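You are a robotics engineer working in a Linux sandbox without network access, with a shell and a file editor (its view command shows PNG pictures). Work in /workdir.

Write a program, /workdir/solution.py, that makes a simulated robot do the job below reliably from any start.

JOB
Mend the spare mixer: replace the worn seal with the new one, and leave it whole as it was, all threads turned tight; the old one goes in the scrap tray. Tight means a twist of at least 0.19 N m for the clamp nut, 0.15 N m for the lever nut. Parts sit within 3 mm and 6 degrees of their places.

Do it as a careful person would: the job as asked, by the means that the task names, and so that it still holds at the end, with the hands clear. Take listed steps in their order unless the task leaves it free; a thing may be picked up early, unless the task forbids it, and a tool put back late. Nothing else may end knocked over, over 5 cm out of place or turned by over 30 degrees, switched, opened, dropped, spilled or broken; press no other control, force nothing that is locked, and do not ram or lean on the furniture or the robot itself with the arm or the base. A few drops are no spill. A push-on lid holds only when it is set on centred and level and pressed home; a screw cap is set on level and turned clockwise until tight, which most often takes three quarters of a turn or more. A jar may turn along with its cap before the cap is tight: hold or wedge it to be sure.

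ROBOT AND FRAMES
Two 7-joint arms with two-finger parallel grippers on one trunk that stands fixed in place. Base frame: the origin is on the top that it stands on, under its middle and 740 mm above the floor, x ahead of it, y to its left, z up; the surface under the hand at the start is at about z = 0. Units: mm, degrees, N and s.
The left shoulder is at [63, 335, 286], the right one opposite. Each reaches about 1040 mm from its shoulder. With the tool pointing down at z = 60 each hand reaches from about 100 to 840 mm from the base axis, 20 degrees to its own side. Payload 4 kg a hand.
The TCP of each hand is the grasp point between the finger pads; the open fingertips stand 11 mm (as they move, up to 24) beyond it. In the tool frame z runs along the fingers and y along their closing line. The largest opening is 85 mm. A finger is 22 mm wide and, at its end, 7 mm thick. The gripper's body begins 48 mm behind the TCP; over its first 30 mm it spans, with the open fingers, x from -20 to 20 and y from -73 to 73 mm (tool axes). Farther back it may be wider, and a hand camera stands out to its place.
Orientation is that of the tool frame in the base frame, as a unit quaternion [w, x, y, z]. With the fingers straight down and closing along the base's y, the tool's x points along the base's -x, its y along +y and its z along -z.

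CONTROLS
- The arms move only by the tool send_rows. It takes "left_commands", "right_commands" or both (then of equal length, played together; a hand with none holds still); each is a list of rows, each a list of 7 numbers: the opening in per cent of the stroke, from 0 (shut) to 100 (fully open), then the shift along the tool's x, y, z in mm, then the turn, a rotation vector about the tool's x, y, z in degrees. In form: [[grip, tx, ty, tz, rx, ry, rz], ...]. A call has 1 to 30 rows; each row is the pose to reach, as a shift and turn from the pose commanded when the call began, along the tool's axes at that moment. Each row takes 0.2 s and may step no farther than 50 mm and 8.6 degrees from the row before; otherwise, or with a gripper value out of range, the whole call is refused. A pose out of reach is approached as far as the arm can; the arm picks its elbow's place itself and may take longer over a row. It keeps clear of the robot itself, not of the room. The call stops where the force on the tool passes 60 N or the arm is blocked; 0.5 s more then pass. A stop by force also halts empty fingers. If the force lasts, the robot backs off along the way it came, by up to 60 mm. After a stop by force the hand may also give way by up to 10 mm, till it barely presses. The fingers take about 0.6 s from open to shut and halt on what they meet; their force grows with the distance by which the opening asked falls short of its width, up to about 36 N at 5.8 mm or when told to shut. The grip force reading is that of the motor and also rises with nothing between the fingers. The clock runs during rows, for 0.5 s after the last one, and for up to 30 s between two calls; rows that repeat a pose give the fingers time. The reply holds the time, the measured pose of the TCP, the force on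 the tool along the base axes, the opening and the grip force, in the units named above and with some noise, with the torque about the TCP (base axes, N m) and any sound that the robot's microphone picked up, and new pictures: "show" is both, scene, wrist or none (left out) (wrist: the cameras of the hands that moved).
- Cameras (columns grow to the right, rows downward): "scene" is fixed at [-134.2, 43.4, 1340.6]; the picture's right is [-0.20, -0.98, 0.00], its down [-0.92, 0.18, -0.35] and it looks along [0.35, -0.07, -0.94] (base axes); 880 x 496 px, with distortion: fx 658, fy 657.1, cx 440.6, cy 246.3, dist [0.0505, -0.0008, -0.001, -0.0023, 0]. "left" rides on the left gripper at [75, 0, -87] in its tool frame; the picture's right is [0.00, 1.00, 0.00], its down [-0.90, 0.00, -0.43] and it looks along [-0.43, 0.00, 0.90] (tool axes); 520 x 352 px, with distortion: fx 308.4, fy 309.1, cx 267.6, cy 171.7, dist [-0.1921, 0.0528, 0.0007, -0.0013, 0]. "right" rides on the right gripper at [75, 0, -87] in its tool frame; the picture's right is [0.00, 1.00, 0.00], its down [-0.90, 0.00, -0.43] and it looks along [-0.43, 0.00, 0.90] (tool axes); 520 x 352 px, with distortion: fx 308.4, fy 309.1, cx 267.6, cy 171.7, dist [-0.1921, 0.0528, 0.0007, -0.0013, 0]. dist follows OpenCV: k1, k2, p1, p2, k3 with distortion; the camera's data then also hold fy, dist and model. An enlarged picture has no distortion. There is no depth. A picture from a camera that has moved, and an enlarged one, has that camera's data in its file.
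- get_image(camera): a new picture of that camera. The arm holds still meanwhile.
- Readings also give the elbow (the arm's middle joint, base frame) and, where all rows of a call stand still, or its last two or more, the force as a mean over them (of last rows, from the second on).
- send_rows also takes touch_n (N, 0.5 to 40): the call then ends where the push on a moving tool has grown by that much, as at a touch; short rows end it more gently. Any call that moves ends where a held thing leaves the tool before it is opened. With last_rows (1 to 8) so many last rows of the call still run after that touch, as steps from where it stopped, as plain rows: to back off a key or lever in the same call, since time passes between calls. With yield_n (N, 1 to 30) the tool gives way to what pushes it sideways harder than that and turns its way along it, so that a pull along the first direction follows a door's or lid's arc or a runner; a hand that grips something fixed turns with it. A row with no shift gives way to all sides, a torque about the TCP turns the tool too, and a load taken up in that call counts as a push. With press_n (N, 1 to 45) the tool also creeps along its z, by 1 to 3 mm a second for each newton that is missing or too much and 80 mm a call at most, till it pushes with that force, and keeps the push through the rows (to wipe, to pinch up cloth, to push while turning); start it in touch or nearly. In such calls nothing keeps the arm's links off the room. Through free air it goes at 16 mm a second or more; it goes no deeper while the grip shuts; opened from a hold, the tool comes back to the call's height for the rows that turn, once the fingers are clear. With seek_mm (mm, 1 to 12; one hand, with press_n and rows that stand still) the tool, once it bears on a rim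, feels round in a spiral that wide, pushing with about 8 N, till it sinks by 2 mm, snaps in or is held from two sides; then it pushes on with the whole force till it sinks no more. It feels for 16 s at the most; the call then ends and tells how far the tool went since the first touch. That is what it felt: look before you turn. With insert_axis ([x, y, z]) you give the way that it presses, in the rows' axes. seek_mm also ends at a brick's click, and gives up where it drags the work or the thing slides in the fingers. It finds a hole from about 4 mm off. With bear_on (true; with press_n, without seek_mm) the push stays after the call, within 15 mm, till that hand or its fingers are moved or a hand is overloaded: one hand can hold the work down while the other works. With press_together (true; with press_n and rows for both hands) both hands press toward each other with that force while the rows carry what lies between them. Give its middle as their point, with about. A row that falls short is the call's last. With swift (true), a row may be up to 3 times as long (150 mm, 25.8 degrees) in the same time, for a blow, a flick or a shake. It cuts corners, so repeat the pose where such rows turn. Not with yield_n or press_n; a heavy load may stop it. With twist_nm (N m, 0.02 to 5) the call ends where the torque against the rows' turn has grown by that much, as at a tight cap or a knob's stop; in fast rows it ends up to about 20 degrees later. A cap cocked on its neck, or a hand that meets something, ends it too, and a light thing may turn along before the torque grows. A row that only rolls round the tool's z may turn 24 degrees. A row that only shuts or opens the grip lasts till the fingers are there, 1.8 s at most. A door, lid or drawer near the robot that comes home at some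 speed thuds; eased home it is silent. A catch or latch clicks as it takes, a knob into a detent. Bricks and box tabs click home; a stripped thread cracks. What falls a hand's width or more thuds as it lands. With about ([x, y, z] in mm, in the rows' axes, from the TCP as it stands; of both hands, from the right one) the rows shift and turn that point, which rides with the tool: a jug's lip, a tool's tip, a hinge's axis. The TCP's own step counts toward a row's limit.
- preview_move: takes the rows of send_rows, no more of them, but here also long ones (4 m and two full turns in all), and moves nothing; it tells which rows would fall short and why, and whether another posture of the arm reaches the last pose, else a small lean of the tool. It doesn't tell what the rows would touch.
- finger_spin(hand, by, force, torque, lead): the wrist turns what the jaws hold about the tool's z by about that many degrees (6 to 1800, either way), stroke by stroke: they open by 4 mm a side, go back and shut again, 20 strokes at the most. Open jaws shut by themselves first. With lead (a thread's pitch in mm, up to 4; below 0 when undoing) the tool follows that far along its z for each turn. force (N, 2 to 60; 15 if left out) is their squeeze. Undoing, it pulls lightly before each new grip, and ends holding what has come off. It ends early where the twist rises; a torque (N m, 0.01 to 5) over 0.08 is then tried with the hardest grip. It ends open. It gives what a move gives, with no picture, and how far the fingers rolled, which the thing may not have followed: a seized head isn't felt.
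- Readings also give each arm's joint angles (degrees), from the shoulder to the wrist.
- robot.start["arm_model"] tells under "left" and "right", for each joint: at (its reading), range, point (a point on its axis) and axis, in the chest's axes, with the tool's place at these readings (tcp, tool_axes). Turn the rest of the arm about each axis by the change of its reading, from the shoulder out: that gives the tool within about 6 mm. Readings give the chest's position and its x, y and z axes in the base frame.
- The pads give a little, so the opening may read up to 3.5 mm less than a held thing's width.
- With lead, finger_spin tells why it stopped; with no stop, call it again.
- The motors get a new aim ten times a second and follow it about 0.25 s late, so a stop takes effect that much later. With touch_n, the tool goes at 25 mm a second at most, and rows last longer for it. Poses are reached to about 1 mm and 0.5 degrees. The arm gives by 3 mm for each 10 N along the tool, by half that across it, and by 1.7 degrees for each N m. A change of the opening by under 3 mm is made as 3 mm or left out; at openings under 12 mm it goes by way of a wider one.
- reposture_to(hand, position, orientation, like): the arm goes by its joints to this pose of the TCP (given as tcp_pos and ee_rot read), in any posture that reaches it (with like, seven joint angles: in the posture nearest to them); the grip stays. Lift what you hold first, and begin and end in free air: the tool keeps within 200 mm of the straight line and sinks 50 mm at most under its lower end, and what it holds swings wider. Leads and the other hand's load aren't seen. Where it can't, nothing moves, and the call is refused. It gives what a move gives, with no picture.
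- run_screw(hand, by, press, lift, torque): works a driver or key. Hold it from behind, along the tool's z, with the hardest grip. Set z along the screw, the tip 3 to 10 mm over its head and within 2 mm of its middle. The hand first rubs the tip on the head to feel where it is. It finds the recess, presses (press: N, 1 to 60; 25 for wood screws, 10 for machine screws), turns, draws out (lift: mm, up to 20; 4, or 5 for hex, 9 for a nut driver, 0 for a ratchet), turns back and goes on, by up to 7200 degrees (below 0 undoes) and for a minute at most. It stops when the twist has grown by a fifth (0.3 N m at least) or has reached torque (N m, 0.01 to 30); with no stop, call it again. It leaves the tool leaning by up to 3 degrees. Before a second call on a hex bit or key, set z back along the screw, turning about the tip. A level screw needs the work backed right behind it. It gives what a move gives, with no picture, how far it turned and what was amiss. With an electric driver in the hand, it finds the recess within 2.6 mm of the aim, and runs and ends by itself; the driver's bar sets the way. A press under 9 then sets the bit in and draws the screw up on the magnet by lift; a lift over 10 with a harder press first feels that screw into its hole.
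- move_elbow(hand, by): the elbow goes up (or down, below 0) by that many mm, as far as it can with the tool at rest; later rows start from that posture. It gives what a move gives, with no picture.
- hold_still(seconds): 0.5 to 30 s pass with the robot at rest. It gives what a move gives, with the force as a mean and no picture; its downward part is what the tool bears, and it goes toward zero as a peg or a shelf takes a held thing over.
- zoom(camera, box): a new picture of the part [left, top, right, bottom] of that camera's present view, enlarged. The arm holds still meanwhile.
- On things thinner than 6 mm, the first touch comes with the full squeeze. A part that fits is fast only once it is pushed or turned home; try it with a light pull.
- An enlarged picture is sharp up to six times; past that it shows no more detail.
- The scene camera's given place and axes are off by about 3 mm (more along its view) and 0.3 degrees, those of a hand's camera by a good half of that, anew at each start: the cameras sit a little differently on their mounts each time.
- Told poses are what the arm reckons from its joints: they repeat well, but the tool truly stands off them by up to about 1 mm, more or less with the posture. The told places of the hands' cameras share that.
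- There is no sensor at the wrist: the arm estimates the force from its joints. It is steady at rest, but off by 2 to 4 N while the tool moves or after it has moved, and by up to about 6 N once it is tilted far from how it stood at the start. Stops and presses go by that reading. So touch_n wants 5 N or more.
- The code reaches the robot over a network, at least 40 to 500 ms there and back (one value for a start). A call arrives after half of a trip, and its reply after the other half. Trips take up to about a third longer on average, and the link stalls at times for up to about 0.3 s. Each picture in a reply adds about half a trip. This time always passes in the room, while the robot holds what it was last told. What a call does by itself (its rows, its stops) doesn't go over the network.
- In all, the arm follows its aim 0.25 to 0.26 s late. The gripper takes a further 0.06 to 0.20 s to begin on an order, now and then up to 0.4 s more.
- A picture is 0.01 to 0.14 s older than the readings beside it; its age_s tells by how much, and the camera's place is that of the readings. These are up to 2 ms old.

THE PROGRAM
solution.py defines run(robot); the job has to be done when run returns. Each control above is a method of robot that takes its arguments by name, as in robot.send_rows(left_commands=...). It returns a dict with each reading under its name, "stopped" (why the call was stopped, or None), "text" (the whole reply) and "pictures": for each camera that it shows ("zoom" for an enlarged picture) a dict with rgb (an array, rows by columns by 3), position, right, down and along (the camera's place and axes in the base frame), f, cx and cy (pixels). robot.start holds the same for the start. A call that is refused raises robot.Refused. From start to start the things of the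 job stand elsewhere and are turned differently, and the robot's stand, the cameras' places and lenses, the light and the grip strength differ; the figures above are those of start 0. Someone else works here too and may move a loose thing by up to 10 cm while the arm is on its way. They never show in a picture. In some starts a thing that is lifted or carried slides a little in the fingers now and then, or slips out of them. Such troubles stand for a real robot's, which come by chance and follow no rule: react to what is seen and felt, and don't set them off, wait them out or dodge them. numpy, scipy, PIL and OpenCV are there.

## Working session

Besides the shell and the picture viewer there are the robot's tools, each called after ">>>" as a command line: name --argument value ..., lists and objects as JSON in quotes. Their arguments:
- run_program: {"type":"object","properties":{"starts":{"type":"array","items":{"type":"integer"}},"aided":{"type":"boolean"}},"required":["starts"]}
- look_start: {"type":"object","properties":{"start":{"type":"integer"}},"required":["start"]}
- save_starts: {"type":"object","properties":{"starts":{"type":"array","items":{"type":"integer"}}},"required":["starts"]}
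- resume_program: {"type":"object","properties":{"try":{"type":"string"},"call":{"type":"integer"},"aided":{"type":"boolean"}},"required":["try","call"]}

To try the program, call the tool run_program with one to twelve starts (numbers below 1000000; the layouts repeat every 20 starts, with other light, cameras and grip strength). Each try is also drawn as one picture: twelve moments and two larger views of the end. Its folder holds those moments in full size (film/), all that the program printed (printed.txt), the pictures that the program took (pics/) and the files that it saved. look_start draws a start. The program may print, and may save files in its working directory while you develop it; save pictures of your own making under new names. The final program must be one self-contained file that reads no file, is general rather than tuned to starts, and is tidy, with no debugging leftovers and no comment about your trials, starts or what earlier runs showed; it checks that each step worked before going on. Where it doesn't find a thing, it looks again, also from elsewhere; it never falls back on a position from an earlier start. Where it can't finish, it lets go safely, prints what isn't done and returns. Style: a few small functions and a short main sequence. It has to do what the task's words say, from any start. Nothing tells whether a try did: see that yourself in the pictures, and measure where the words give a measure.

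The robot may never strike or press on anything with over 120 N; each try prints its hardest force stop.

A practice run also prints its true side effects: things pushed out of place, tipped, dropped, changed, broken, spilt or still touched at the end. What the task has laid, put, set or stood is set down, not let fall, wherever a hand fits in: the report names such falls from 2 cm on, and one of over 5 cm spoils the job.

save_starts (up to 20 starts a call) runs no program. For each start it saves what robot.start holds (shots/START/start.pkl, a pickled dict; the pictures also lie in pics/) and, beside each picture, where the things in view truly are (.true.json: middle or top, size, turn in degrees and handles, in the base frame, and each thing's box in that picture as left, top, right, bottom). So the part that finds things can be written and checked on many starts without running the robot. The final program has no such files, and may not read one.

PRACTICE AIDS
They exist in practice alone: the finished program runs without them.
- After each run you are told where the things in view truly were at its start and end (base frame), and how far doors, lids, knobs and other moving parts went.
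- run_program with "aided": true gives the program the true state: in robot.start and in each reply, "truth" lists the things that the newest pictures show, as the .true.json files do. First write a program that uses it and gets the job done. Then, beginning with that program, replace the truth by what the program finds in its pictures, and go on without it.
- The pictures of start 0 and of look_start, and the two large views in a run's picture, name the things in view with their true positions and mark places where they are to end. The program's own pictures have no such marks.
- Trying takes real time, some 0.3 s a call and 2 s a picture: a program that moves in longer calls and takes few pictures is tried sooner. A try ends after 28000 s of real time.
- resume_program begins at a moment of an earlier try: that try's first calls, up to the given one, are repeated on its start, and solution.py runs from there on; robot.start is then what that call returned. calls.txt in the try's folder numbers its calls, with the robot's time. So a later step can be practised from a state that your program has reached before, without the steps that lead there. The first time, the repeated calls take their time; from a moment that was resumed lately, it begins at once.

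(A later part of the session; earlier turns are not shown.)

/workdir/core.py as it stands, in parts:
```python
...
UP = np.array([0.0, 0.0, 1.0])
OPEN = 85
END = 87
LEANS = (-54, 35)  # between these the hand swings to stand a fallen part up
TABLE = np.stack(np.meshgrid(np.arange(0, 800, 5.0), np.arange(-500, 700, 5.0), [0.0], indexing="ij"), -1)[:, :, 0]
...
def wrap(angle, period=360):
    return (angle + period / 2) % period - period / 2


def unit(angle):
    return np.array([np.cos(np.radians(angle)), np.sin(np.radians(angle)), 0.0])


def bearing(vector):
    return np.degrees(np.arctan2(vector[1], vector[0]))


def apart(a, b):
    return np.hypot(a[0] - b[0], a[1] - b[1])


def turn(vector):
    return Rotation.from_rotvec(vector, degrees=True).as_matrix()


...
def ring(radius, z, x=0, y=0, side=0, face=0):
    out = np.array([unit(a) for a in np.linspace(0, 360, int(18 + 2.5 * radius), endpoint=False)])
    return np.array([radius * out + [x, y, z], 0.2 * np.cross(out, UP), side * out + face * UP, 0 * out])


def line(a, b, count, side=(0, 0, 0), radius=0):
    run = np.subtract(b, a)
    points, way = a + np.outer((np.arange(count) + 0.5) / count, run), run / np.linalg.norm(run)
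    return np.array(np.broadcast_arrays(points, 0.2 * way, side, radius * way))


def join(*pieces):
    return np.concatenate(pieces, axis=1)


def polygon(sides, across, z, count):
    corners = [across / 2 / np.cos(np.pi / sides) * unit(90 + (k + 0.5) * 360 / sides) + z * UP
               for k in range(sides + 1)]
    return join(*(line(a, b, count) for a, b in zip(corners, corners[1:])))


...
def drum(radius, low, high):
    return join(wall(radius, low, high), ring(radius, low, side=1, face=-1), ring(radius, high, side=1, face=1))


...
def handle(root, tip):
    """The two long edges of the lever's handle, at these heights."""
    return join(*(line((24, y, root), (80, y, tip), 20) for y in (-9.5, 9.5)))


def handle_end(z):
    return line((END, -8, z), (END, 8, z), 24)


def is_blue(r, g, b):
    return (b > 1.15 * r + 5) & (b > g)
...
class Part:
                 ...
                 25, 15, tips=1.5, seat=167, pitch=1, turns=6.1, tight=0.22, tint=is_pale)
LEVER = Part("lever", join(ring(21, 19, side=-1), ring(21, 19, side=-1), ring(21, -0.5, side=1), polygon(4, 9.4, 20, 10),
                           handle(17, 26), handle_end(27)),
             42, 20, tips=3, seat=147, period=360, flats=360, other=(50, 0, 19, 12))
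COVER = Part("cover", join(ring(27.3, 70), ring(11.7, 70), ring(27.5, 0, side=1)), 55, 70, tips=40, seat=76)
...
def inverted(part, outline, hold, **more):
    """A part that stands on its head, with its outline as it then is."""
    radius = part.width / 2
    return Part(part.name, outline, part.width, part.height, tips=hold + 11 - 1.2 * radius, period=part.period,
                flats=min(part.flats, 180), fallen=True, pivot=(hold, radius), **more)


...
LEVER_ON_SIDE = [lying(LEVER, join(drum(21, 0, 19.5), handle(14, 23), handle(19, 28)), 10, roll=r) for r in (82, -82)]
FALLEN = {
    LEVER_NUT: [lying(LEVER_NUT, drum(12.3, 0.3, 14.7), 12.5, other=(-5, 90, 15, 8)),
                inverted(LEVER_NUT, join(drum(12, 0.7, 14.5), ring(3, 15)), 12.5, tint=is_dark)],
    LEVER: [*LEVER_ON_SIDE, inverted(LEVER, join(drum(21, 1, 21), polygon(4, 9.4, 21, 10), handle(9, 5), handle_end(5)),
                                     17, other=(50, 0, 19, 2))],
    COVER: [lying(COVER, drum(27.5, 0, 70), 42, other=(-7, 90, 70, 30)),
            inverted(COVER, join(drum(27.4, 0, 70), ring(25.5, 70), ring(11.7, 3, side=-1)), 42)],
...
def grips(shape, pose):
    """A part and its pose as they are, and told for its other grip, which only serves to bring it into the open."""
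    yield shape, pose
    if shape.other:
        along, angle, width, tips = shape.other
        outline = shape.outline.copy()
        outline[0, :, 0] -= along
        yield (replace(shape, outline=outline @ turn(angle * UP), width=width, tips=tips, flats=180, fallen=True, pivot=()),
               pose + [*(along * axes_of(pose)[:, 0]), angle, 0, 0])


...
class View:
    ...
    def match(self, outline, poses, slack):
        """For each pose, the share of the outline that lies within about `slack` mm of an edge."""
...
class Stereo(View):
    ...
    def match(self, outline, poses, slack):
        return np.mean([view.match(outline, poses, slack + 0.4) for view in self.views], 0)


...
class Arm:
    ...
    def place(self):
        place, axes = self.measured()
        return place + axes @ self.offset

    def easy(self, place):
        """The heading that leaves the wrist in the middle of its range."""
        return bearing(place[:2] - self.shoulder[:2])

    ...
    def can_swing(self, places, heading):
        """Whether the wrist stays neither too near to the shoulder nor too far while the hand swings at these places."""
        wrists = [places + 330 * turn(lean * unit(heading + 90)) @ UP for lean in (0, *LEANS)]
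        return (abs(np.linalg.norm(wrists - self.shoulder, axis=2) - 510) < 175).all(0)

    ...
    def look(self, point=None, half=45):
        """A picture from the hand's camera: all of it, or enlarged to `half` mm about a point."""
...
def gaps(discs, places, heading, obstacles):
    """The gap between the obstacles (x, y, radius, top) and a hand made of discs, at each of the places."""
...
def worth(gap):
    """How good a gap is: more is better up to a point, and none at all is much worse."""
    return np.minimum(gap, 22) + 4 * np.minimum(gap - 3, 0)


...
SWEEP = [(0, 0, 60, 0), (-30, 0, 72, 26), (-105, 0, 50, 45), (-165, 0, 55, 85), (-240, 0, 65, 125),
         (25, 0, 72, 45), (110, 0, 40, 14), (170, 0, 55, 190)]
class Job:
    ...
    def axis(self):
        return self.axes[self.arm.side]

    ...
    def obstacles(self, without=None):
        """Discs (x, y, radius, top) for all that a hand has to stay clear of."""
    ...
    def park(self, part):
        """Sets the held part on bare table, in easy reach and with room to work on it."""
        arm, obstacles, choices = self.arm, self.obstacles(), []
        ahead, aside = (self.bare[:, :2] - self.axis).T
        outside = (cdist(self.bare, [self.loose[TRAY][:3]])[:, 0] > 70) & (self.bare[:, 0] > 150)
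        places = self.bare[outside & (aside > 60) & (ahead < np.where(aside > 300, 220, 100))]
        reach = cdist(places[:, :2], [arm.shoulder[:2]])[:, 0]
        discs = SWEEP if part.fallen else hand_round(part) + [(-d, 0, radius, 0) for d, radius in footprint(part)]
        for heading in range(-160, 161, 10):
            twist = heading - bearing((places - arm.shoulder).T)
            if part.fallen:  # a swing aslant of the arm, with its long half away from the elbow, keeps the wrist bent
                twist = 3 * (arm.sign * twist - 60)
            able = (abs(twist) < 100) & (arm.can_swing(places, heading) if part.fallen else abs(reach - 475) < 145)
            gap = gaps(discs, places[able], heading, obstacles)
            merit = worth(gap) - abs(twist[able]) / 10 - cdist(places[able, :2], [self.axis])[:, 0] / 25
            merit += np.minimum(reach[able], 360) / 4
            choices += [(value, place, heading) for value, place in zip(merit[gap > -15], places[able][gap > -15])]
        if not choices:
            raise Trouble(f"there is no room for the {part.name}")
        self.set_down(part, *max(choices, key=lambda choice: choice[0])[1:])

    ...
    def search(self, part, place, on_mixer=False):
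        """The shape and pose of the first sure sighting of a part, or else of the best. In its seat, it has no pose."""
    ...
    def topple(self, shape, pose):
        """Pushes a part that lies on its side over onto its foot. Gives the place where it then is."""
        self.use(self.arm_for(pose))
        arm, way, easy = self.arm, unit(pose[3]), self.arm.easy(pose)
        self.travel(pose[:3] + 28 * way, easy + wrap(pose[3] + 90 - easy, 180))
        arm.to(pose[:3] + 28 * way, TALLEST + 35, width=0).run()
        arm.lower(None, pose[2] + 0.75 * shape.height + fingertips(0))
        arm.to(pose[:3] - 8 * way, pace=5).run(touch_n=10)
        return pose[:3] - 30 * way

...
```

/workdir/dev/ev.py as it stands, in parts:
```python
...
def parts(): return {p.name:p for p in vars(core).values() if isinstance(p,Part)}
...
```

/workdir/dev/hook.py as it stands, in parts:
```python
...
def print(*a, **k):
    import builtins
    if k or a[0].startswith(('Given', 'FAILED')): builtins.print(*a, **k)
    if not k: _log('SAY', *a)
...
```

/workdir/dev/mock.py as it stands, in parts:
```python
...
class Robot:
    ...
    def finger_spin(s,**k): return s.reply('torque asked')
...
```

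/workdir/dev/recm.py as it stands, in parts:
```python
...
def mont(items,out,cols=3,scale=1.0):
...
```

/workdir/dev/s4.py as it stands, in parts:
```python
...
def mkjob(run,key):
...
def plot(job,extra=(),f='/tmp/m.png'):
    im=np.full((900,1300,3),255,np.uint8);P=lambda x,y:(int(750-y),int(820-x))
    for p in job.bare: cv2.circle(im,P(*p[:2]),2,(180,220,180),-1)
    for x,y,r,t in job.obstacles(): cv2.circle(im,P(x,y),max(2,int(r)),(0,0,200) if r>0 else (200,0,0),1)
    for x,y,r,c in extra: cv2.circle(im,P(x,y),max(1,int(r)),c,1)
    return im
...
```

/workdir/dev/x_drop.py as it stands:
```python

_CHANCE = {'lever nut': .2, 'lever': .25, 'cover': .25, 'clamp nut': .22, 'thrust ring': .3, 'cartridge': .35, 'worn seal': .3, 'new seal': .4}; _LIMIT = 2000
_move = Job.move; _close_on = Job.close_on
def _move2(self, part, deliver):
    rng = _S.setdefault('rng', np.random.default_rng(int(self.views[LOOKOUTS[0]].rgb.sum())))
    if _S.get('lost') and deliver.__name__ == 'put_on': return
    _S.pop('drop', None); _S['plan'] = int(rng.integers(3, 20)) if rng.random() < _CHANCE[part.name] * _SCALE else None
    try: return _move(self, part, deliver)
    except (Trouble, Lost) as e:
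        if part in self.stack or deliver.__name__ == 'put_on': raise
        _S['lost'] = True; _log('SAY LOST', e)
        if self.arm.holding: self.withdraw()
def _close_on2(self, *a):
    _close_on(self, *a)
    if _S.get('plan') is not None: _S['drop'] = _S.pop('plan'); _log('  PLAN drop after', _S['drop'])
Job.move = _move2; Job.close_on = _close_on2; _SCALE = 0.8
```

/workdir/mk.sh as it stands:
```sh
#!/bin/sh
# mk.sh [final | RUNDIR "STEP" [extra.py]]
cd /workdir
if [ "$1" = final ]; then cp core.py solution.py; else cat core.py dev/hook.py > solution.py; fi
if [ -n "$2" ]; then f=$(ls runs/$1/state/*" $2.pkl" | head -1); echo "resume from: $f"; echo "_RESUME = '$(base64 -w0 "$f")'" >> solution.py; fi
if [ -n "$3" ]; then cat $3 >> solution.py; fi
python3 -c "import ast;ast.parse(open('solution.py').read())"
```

```bash
cd /workdir; python3 - <<'E'
s=open('core.py').read()
s=s.replace("END = 87\n","")
s=s.replace('''def handle_end(z):
    return line((END, -8, z), (END, 8, z), 24)


''','')
s=s.replace('''LEVER = Part("lever", join(ring(21, 19, side=-1), ring(21, 19, side=-1), ring(21, -0.5, side=1), polygon(4, 9.4, 20, 10),
                           handle(17, 26), handle_end(27)),
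             42, 20, tips=3, seat=147, period=360, flats=360, other=(50, 0, 19, 12))''','''LEVER = Part("lever", join(ring(21, 19, side=-1), ring(21, 19, side=-1), ring(21, -0.5, side=1),
                           polygon(4, 9.4, 20, 10), handle(17, 26)),
             42, 20, tips=3, seat=147, period=360, flats=360, other=(50, 0, 19, 12))''')
s=s.replace('''    LEVER: [*LEVER_ON_SIDE, inverted(LEVER, join(drum(21, 1, 21), polygon(4, 9.4, 21, 10), handle(9, 5), handle_end(5)),
                                     17, other=(50, 0, 19, 2))],''','''    LEVER: [*LEVER_ON_SIDE,
            inverted(LEVER, join(drum(21, 1, 21), polygon(4, 9.4, 21, 10), handle(9, 5), line((88, -8, 5), (88, 8, 5), 48)),
                     17, other=(50, 0, 19, 2))],''')
open('core.py','w').write(s)
E
python3 -c "import core"; cd dev; cat > s6.py <<'E'
from s4 import *
seen=set()
for f in sorted(glob.glob('/workdir/runs/02[789]*/state/*recover*.pkl')):
    run=f.split('/')[-3];key=f.split('/')[-1][4:-4];name=key[8:]
    if (run,key) in seen: continue
    seen.add((run,key))
    try: job=mkjob(run,key)
    except Exception as e: print(run,key,'ERR',e);continue
    part=parts()[name]
    job.clutter=[(x,y,r,t if r>0 or x>job.axis[0]+120 else 150) for x,y,r,t in job.clutter]
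    def sd(part,place,h): print(run,name,job.arm.side,place,h,gaps(SWEEP,place[None],h,job.obstacles()),round(apart(place,job.arm.shoulder)),round(h-job.arm.easy(place)))
    job.set_down=sd;job.held_yaw=180
    try: job.park(FALLEN[part][0])
    except Trouble as e: print(run,name,job.arm.side,e)
E
python3 s6.py
```

```text
027_start210 lever nut left [450. 140.   0.] 30 [26.6] 432 57
027_start210 new seal left [570. 160.   0.] 50 [22.5] 535 69
027_start211 cover left [490. 300.   0.] 50 [6.7] 429 55
027_start211 clamp nut left [470. 310.   0.] 50 [-0.4] 408 54
027_start211 thrust ring left [470. 310.   0.] 50 [-0.4] 408 54
027_start211 cartridge left [470. 310.   0.] 50 [-0.4] 408 54
027_start212 clamp nut left [540. 290.   0.] 50 [19.9] 479 55
027_start213 lever left [500. 340.   0.] 60 [-3.4] 439 59
027_start214 cover left [540. 280.   0.] 50 [22.5] 482 57
027_start214 cartridge left [410. 370.   0.] 80 [20.5] 351 74
027_start214 worn seal left [410. 370.   0.] 80 [20.5] 351 74
027_start215 worn seal left [530. 310.   0.] 40 [20.9] 469 43
027_start216 cartridge left [400. 450.   0.] 90 [5.4] 357 71
027_start216 new seal left [400. 450.   0.] 90 [5.4] 357 71
027_start217 lever left [490. 380.   0.] 60 [5.] 429 54
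027_start218 lever left [420. 270.   0.] 50 [39.9] 364 60
027_start218 cartridge left [370. 460.   0.] 100 [-8.2] 333 78
027_start219 lever left [450. 140.   0.] 30 [21.9] 434 57
027_start219 cover left [450. 140.   0.] 30 [21.9] 434 57
027_start219 thrust ring left [450. 140.   0.] 30 [21.9] 434 57
027_start219 cartridge left [450. 140.   0.] 30 [21.9] 434 57
027_start219 worn seal left [450. 140.   0.] 30 [21.9] 434 57
028_start220 lever left [450. 280.   0.] 50 [22.8] 392 58
028_start221 cartridge left there is no room for the cartridge
028_start221 worn seal left there is no room for the worn seal
028_start222 thrust ring left [540. 510.   0.] 70 [-11.2] 514 50
028_start223 clamp nut left [490. 310.   0.] 50 [-3.7] 428 53
028_start224 cartridge left there is no room for the cartridge
028_start225 lever left [460. 260.   0.] 50 [23.5] 404 61
028_start227 cartridge left [530. 310.   0.] 40 [20.9] 467 43
028_start227 worn seal left [450. 340.   0.] 90 [4.7] 386 89
028_start227 lever nut left [550. 290.   0.] 50 [17.1] 488 55
028_start228 cover left [430. 360.   0.] 70 [-10.1] 368 66
028_start228 worn seal left there is no room for the worn seal
028_start228 new seal left there is no room for the new seal
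028_start229 cover left [520. 300.   0.] 40 [22.6] 458 44
028_start229 clamp nut left [550. 290.   0.] 50 [18.3] 489 55
029_start230 cover left [450. 140.   0.] 30 [24.4] 432 57
029_start230 thrust ring left [450. 140.   0.] 30 [24.4] 432 57
029_start230 worn seal left [460. 140.   0.] 30 [23.7] 441 56
029_start230 clamp nut left [510. 160.   0.] 40 [25.9] 479 61
029_start230 lever nut left [510. 160.   0.] 40 [25.9] 479 61
029_start231 cover left [500. 290.   0.] 50 [9.9] 439 56
029_start231 cartridge left [490. 410.   0.] 80 [-11.6] 433 70
029_start232 lever left [540. 290.   0.] 50 [19.9] 478 55
029_start232 clamp nut left [540. 290.   0.] 50 [19.9] 478 55
029_start233 lever left [500. 350.   0.] 50 [-4.3] 439 48
029_start233 cover left [440. 450.   0.] 80 [-6.3] 396 63
029_start233 clamp nut left there is no room for the clamp nut
029_start233 cartridge left there is no room for the cartridge
029_start234 new seal left [490. 390.   0.] 100 [2.2] 431 93
029_start234 thrust ring left [400. 370.   0.] 80 [24.9] 339 74
029_start235 cover left [540. 290.   0.] 50 [23.4] 480 55
029_start235 cartridge left [520. 300.   0.] 40 [23.6] 459 44
029_start236 lever left [560. 360.   0.] 60 [23.1] 499 57
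029_start236 cover left [390. 430.   0.] 80 [11.9] 341 64
029_start237 lever left [490. 380.   0.] 60 [5.2] 430 54
029_start237 thrust ring left there is no room for the thrust ring
029_start238 lever left [490. 340.   0.] 50 [10.3] 429 49
029_start239 cartridge left [510. 150.   0.] 40 [23.3] 482 62
029_start239 worn seal left [540. 160.   0.] 60 [22.3] 507 80
029_start239 cover left [450. 150.   0.] 30 [26.] 427 55
```

```bash
cd /workdir/dev; cat > s9.py <<'E'
from s4 import *
ims=[]
for run,key in(('028_start221','recover cartridge'),('028_start224','recover cartridge'),('028_start228','recover new seal'),('029_start233','recover clamp nut'),('029_start237','recover thrust ring'),('029_start231','recover cartridge')):
    job=mkjob(run,key);arm=job.arm
    job.clutter=[(x,y,r,t if r>0 or x>job.axis[0]+120 else 150) for x,y,r,t in job.clutter];ob=job.obstacles()
    places=job.bare[job.bare[:,0]>150]
    best=[]
    for h in range(-180,181,10):
        tw=wrap(h-bearing((places-arm.shoulder).T));able=(abs(tw)<120)&arm.can_swing(places,h)
        if able.any():
            g=gaps(SWEEP,places[able],h,ob);i=g.argmax();best.append((round(g.max()),h,round(tw[able][i]),places[able][i][:2]))
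    best.sort(key=lambda b:-b[0]);print(run,job.axis,best[:5])
    _,h,_,p=best[0];p=np.r_[p,0]
    ims.append((plot(job,[(*(p+x*unit(h))[:2],r,(0,150,0)) for x,y,r,b in SWEEP]),run))
mont(ims,'/tmp/m.png',3,0.45)
E
python3 s9.py
```

```text
028_start221 [280.2 -19. ] [(-17, 100, 96, array([590., 370.])), (-18, 40, 42, array([560., 320.])), (-19, 50, 57, array([500., 280.])), (-20, 60, 70, array([480., 260.])), (-21, -20, -35, array([560., 470.]))]
028_start224 [ 279.1 -120.1] [(-15, 0, 80, array([ 160., -220.])), (-17, -180, -100, array([ 160., -230.])), (-17, 180, -100, array([ 160., -230.])), (-18, -10, 70, array([ 160., -230.])), (-19, 10, 91, array([ 160., -240.]))]
028_start228 [ 228.9 -118.7] [(-16, 40, 49, array([530., 260.])), (-17, 30, 43, array([520., 230.])), (-18, 50, 49, array([540., 340.])), (-19, 90, 101, array([510., 250.])), (-20, 80, 86, array([510., 290.]))]
029_start233 [280.3 -70.6] [(-4, 40, 36, array([580., 370.])), (-10, -30, -36, array([580., 390.])), (-14, -70, -72, array([570., 350.])), (-14, -40, -42, array([570., 350.])), (-14, 110, 96, array([530., 450.]))]
029_start237 [277.9 -21.1] [(-16, 70, 53, array([590., 500.])), (-18, 110, 92, array([550., 490.])), (-18, 140, 107, array([350., 520.])), (-19, -90, -108, array([580., 500.])), (-19, -70, -90, array([550., 510.]))]
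029_start231 [ 280.  -120.2] [(10, 40, 36, array([580., 370.])), (-5, 130, 119, array([450., 410.])), (-6, 100, 92, array([540., 400.])), (-8, 120, 110, array([430., 400.])), (-10, -70, -56, array([590., 200.]))]
```

View /tmp/m.png

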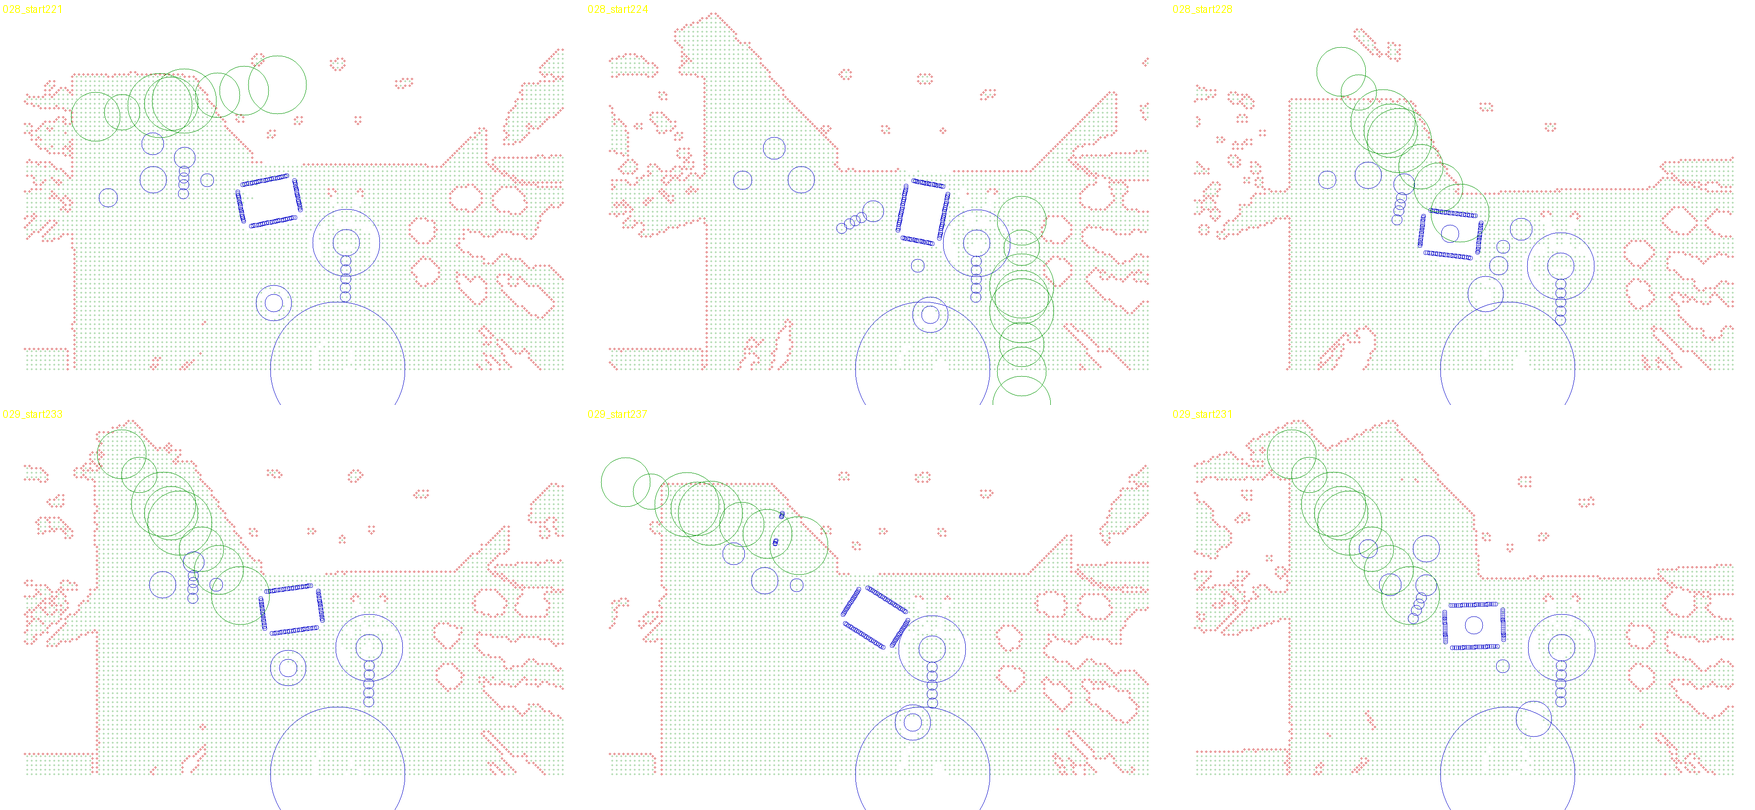

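```bash
cd /workdir; sed -i 's/zip(merit\[gap > -15\], places\[able\]\[gap > -15\])/zip(merit[gap > -30], places[able][gap > -30])/' core.py; awk 'length>120{print FILENAME":"FNR": "$0}' core.py; cd dev; python3 s6.py | awk '{ if ($0 ~ /\[-/ || $0 ~ /no room/) print}'
```

```text
core.py:215:             inverted(LEVER, join(drum(21, 1, 21), polygon(4, 9.4, 21, 10), handle(9, 5), line((88, -8, 5), (88, 8, 5), 48)),
core.py:238:         yield (replace(shape, outline=outline @ turn(angle * UP), width=width, tips=tips, flats=180, fallen=True, pivot=()),
core.py:350:         score = np.hstack([self.match(sparse, chunk, coarse) for chunk in np.array_split(poses, 1 + len(poses) // 2000)])
core.py:468:         """Whether the wrist stays neither too near to the shoulder nor too far while the hand swings at these places."""
core.py:750:             view = arm.look(np.array([*guess, part.seat + 0.7 * part.height]), max(0.7 * part.width + 12, part.height / 2))
core.py:1011:             arm.reply = self.robot.finger_spin(hand=arm.side, by=180 * part.turns, force=60, lead=part.pitch, torque=part.tight)
core.py:1047:         """Where a part may be: near a given place, wherever the table has changed since the start, or on another part."""
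core.py:1110:         """Carries a fallen part into the open and turns it a step nearer to upright. Gives the place where it then is."""
027_start211 clamp nut left [470. 310.   0.] 50 [-0.4] 408 54
027_start211 thrust ring left [470. 310.   0.] 50 [-0.4] 408 54
027_start211 cartridge left [470. 310.   0.] 50 [-0.4] 408 54
027_start213 lever left [500. 340.   0.] 60 [-3.4] 439 59
027_start218 cartridge left [370. 460.   0.] 100 [-8.2] 333 78
028_start221 cartridge left [500. 290.   0.] 50 [-25.6] 443 56
028_start221 worn seal left [500. 290.   0.] 50 [-25.6] 443 56
028_start222 thrust ring left [540. 510.   0.] 70 [-11.2] 514 50
028_start223 clamp nut left [490. 310.   0.] 50 [-3.7] 428 53
028_start224 cartridge left there is no room for the cartridge
028_start228 cover left [430. 360.   0.] 70 [-10.1] 368 66
028_start228 worn seal left there is no room for the worn seal
028_start228 new seal left there is no room for the new seal
029_start231 cartridge left [490. 410.   0.] 80 [-11.6] 433 70
029_start233 lever left [500. 350.   0.] 50 [-4.3] 439 48
029_start233 cover left [440. 450.   0.] 80 [-6.3] 396 63
029_start233 clamp nut left [460. 230.   0.] 50 [-23.8] 413 65
029_start233 cartridge left [460. 230.   0.] 50 [-23.8] 413 65
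029_start237 thrust ring left [370. 490.   0.] 90 [-20.5] 345 63
```

```bash
cd /workdir; python3 - <<'E'
import glob,re,numpy as np,pickle
for f in sorted(glob.glob('runs/02[5789]*/log.txt')):
    L=open(f).read().split('\n')
    for i,l in enumerate(L):
        if l.startswith('== tip'):
            rows=[]
            for m in L[i+1:i+14]:
                if m.startswith('=='): break
                g=re.search(r'\] t=\S+ (\w+) (\w) .*p=\[([^\]]*)\].*j=\[([^\]]*)\] ?(.*)',m)
                if g: rows.append((g[1],g[2],eval(g[3]),eval(g[4]),g[5]))
                elif m.startswith('SAY'): rows.append(('SAY',m))
            pre=[m for m in L[max(0,i-6):i] if ' p=[' in m][-1];p=eval(re.search(r'p=\[([^\]]*)\]',pre)[1]);j=eval(re.search(r'j=\[([^\]]*)\]',pre)[1])
            sh=np.array([63,335 if rows[0][1]=='l' else -335])
            R=[r for r in rows if r[0]!='SAY']
            d=np.subtract(R[0][2][:2],R[-1][2][:2])
            print(f[5:17],l[7:17],rows[0][1],[int(v) for v in p[:2]],int(np.hypot(*(p[:2]-sh))),'j7',j[6],'j6',[r[3][5] for r in R],'j2',min(r[3][1] for r in R),[r[1][:60] for r in rows if r[0]=='SAY'])
E
```

```text
025_start165 clamp nut  l [550, 249] 494 j7 9 j6 [87, 87, -57, -56, -59] j2 57 []
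025_start165 cartridge  l [580, 289] 519 j7 14 j6 [87] j2 65 ['SAY cartridge: the left arm did not get there: stopped in ro']
025_start165 cartridge  l [580, 289] 519 j7 13 j6 [84] j2 63 ['SAY cartridge: the left arm did not get there: stopped in ro']
025_start165 cartridge  l [580, 289] 518 j7 10 j6 [84] j2 63 ['SAY cartridge: the left arm did not get there: stopped in ro']
025_start165 cartridge  l [580, 289] 519 j7 8 j6 [86] j2 64 ['SAY cartridge: the left arm did not get there: stopped in ro']
025_start165 cartridge  l [580, 290] 519 j7 6 j6 [84] j2 62 ['SAY cartridge: the left arm did not get there: stopped in ro']
025_start167 cartridge  l [580, 330] 517 j7 52 j6 [92] j2 71 ['SAY cartridge: the left arm did not get there: stopped in ro']
025_start167 cartridge  l [579, 330] 516 j7 14 j6 [83] j2 63 ['SAY cartridge: the left arm did not get there: stopped in ro']
027_start211 cover t=30 l [470, 330] 407 j7 20 j6 [89, 89, 22, 24, 24] j2 65 []
027_start214 cartridge  l [540, 349] 477 j7 75 j6 [109, 109, 98, 97, 97, 97] j2 73 []
027_start216 cartridge  l [510, 460] 464 j7 36 j6 [-44, -44, 83, 82, 82, 82, 82] j2 58 []
027_start219 cartridge  l [480, 149] 456 j7 16 j6 [93, 93, 74] j2 51 ['SAY cartridge: it slipped out of the fingers']
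028_start227 cartridge  l [590, 299] 528 j7 -18 j6 [93, 94, 43, 42, 42, 42] j2 69 []
029_start230 clamp nut  l [450, 179] 418 j7 -13 j6 [75, 75, 20, 19, 19, 19] j2 55 []
029_start231 cartridge  l [350, 329] 287 j7 28 j6 [79, 79, 45] j2 31 ['SAY cartridge: the left arm did not get there: it fell short']
029_start231 cartridge  l [349, 330] 286 j7 9 j6 [-18, -32, -89] j2 32 ['SAY cartridge: the left arm did not get there: stopped in ro']
029_start232 lever t=29 l [419, 299] 358 j7 7 j6 [-58, -58, -64, -62, -62, -62, -62] j2 58 []
029_start232 clamp nut  l [590, 279] 529 j7 -41 j6 [33, 33, 81, 81, 80, 80] j2 59 []
029_start233 cartridge  l [310, 420] 261 j7 29 j6 [18, 10, 104] j2 32 ['SAY cartridge: the left arm did not get there: it fell short']
029_start235 cartridge  l [410, 320] 347 j7 8 j6 [-88, -88, -95, -94, -93, -93, -93] j2 71 []
```

```bash
cd /workdir; python3 - <<'E'
s=open('core.py').read()
def rep(a,b):
    global s
    assert s.count(a)==1,a
    s=s.replace(a,b)
rep('''            if part.fallen:  # a swing aslant of the arm, with its long half away from the elbow, keeps the wrist bent
                twist = 3 * (arm.sign * twist - 60)
            able = (abs(twist) < 100) & (arm.can_swing(places, heading) if part.fallen else abs(reach - 475) < 145)
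            gap = gaps(discs, places[able], heading, obstacles)
            merit = worth(gap) - abs(twist[able]) / 10 - cdist(places[able, :2], [self.axis])[:, 0] / 25
''','''            able = (abs(twist) < 100) & (arm.can_swing(places, heading) if part.fallen else abs(reach - 475) < 145)
            if part.fallen:  # a swing aslant of the arm, with its long half away from the elbow, keeps the wrist bent
                twist = 2.5 * (arm.sign * twist - 60)
            gap = gaps(discs, places[able], heading, obstacles)
            merit = worth(gap) - abs(twist[able]) / 10 - cdist(places[able, :2], [self.axis])[:, 0] / 25
''')
rep('''            inverted(LEVER, join(drum(21, 1, 21), polygon(4, 9.4, 21, 10), handle(9, 5), line((88, -8, 5), (88, 8, 5), 48)),
                     17, other=(50, 0, 19, 2))],''','''            inverted(LEVER, join(drum(21, 1, 21), polygon(4, 9.4, 21, 10), handle(9, 5),
                                 line((88, -8, 5), (88, 8, 5), 48)), 17, other=(50, 0, 19, 2))],''')
rep('''        outline = shape.outline.copy()
        outline[0, :, 0] -= along
        yield (replace(shape, outline=outline @ turn(angle * UP), width=width, tips=tips, flats=180, fallen=True, pivot=()),
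''','''        outline = shape.outline.copy()
        outline[0, :, 0] -= along
        outline = outline @ turn(angle * UP)
        yield (replace(shape, outline=outline, width=width, tips=tips, flats=180, fallen=True, pivot=()),
''')
rep('''        score = np.hstack([self.match(sparse, chunk, coarse) for chunk in np.array_split(poses, 1 + len(poses) // 2000)])
''','''        chunks = np.array_split(poses, 1 + len(poses) // 2000)
        score = np.hstack([self.match(sparse, chunk, coarse) for chunk in chunks])
''')
rep('''"""Whether the wrist stays neither too near to the shoulder nor too far while the hand swings at these places."""''','''"""Whether the wrist stays at a fair distance from the shoulder while the hand swings at these places."""''')
rep('''            view = arm.look(np.array([*guess, part.seat + 0.7 * part.height]), max(0.7 * part.width + 12, part.height / 2))
''','''            middle = np.array([*guess, part.seat + 0.7 * part.height])
            view = arm.look(middle, max(0.7 * part.width + 12, part.height / 2))
''')
rep('''            arm.reply = self.robot.finger_spin(hand=arm.side, by=180 * part.turns, force=60, lead=part.pitch, torque=part.tight)
''','''            arm.reply = self.robot.finger_spin(hand=arm.side, by=180 * part.turns, force=60,
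                                               lead=part.pitch, torque=part.tight)
''')
rep('''"""Where a part may be: near a given place, wherever the table has changed since the start, or on another part."""''','''"""Where a part may be: near a given place, wherever the table has changed, or on another thing."""''')
rep('''"""Carries a fallen part into the open and turns it a step nearer to upright. Gives the place where it then is."""''','''"""Carries a fallen part into the open and turns it a step nearer to upright. Gives its new place."""''')
rep('''"""Pushes a part that lies on its side over onto its foot. Gives the place where it then is."""''','''"""Pushes a part that lies on its side over onto its foot. Gives its new place."""''')
open('core.py','w').write(s)
E
awk 'length>120{print FILENAME":"FNR": "$0}' core.py; cd dev; python3 s6.py | awk '{ if ($0 ~ /\[-/ || $0 ~ /no room/) print}'; cd ..; ./mk.sh "" "" dev/x_drop.py; cd dev; for s in 1 2 3 4 5 6; do timeout 500 python3 mock.py $s 2>&1 | tail -3; grep -c . /tmp/mock/log.txt; grep -E "^(SAY|FAILED|Traceback)" /tmp/mock/log.txt | cut -c1-90 | sort | uniq -c | sort -rn | head -5; done
```

```text
027_start211 clamp nut left [470. 310.   0.] 50 [-0.4] 408 54
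027_start211 thrust ring left [470. 310.   0.] 50 [-0.4] 408 54
027_start211 cartridge left [470. 310.   0.] 50 [-0.4] 408 54
027_start213 lever left [500. 340.   0.] 60 [-3.4] 439 59
027_start218 cartridge left [370. 460.   0.] 100 [-8.2] 333 78
028_start221 cartridge left [500. 290.   0.] 50 [-25.6] 443 56
028_start221 worn seal left [500. 290.   0.] 50 [-25.6] 443 56
028_start222 thrust ring left [540. 510.   0.] 70 [-11.2] 514 50
028_start223 clamp nut left [490. 310.   0.] 50 [-3.7] 428 53
028_start224 cartridge left [380. 460.   0.] 120 [-29.3] 340 98
028_start228 cover left [430. 360.   0.] 70 [-10.1] 368 66
028_start228 worn seal left there is no room for the worn seal
028_start228 new seal left there is no room for the new seal
029_start231 cartridge left [490. 410.   0.] 80 [-11.6] 433 70
029_start233 lever left [500. 350.   0.] 50 [-4.3] 439 48
029_start233 cover left [440. 450.   0.] 80 [-6.3] 396 63
029_start233 clamp nut left [460. 230.   0.] 50 [-23.8] 413 65
029_start233 cartridge left [460. 230.   0.] 50 [-23.8] 413 65
029_start237 thrust ring left [370. 490.   0.] 90 [-20.5] 345 63
605
      2 SAY clamp nut: it slipped out of the fingers
      1 SAY worn seal: it slipped out of the fingers
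      1 SAY thrust ring: it slipped out of the fingers
      1 SAY new seal: it slipped out of the fingers
741
      2 SAY lever: it slipped out of the fingers
      1 SAY new seal: it slipped out of the fingers
      1 SAY cover: it slipped out of the fingers
      1 SAY cartridge: it slipped out of the fingers
705
      1 SAY new seal: it slipped out of the fingers
      1 SAY lever nut: it slipped out of the fingers
      1 SAY clamp nut: it slipped out of the fingers
      1 SAY cartridge: it slipped out of the fingers
638
      1 SAY thrust ring: it slipped out of the fingers
      1 SAY new seal: it slipped out of the fingers
      1 SAY lever: it slipped out of the fingers
      1 SAY clamp nut: it slipped out of the fingers
530
      1 SAY lever: it slipped out of the fingers
640
      1 SAY worn seal: it slipped out of the fingers
      1 SAY new seal: it slipped out of the fingers
      1 SAY clamp nut: it slipped out of the fingers
      1 SAY cartridge: it slipped out of the fingers
```

```bash
cd /workdir; cp core.py dev/core_030.py; ./mk.sh "" "" dev/x_drop.py
```

```text
(no output)
```

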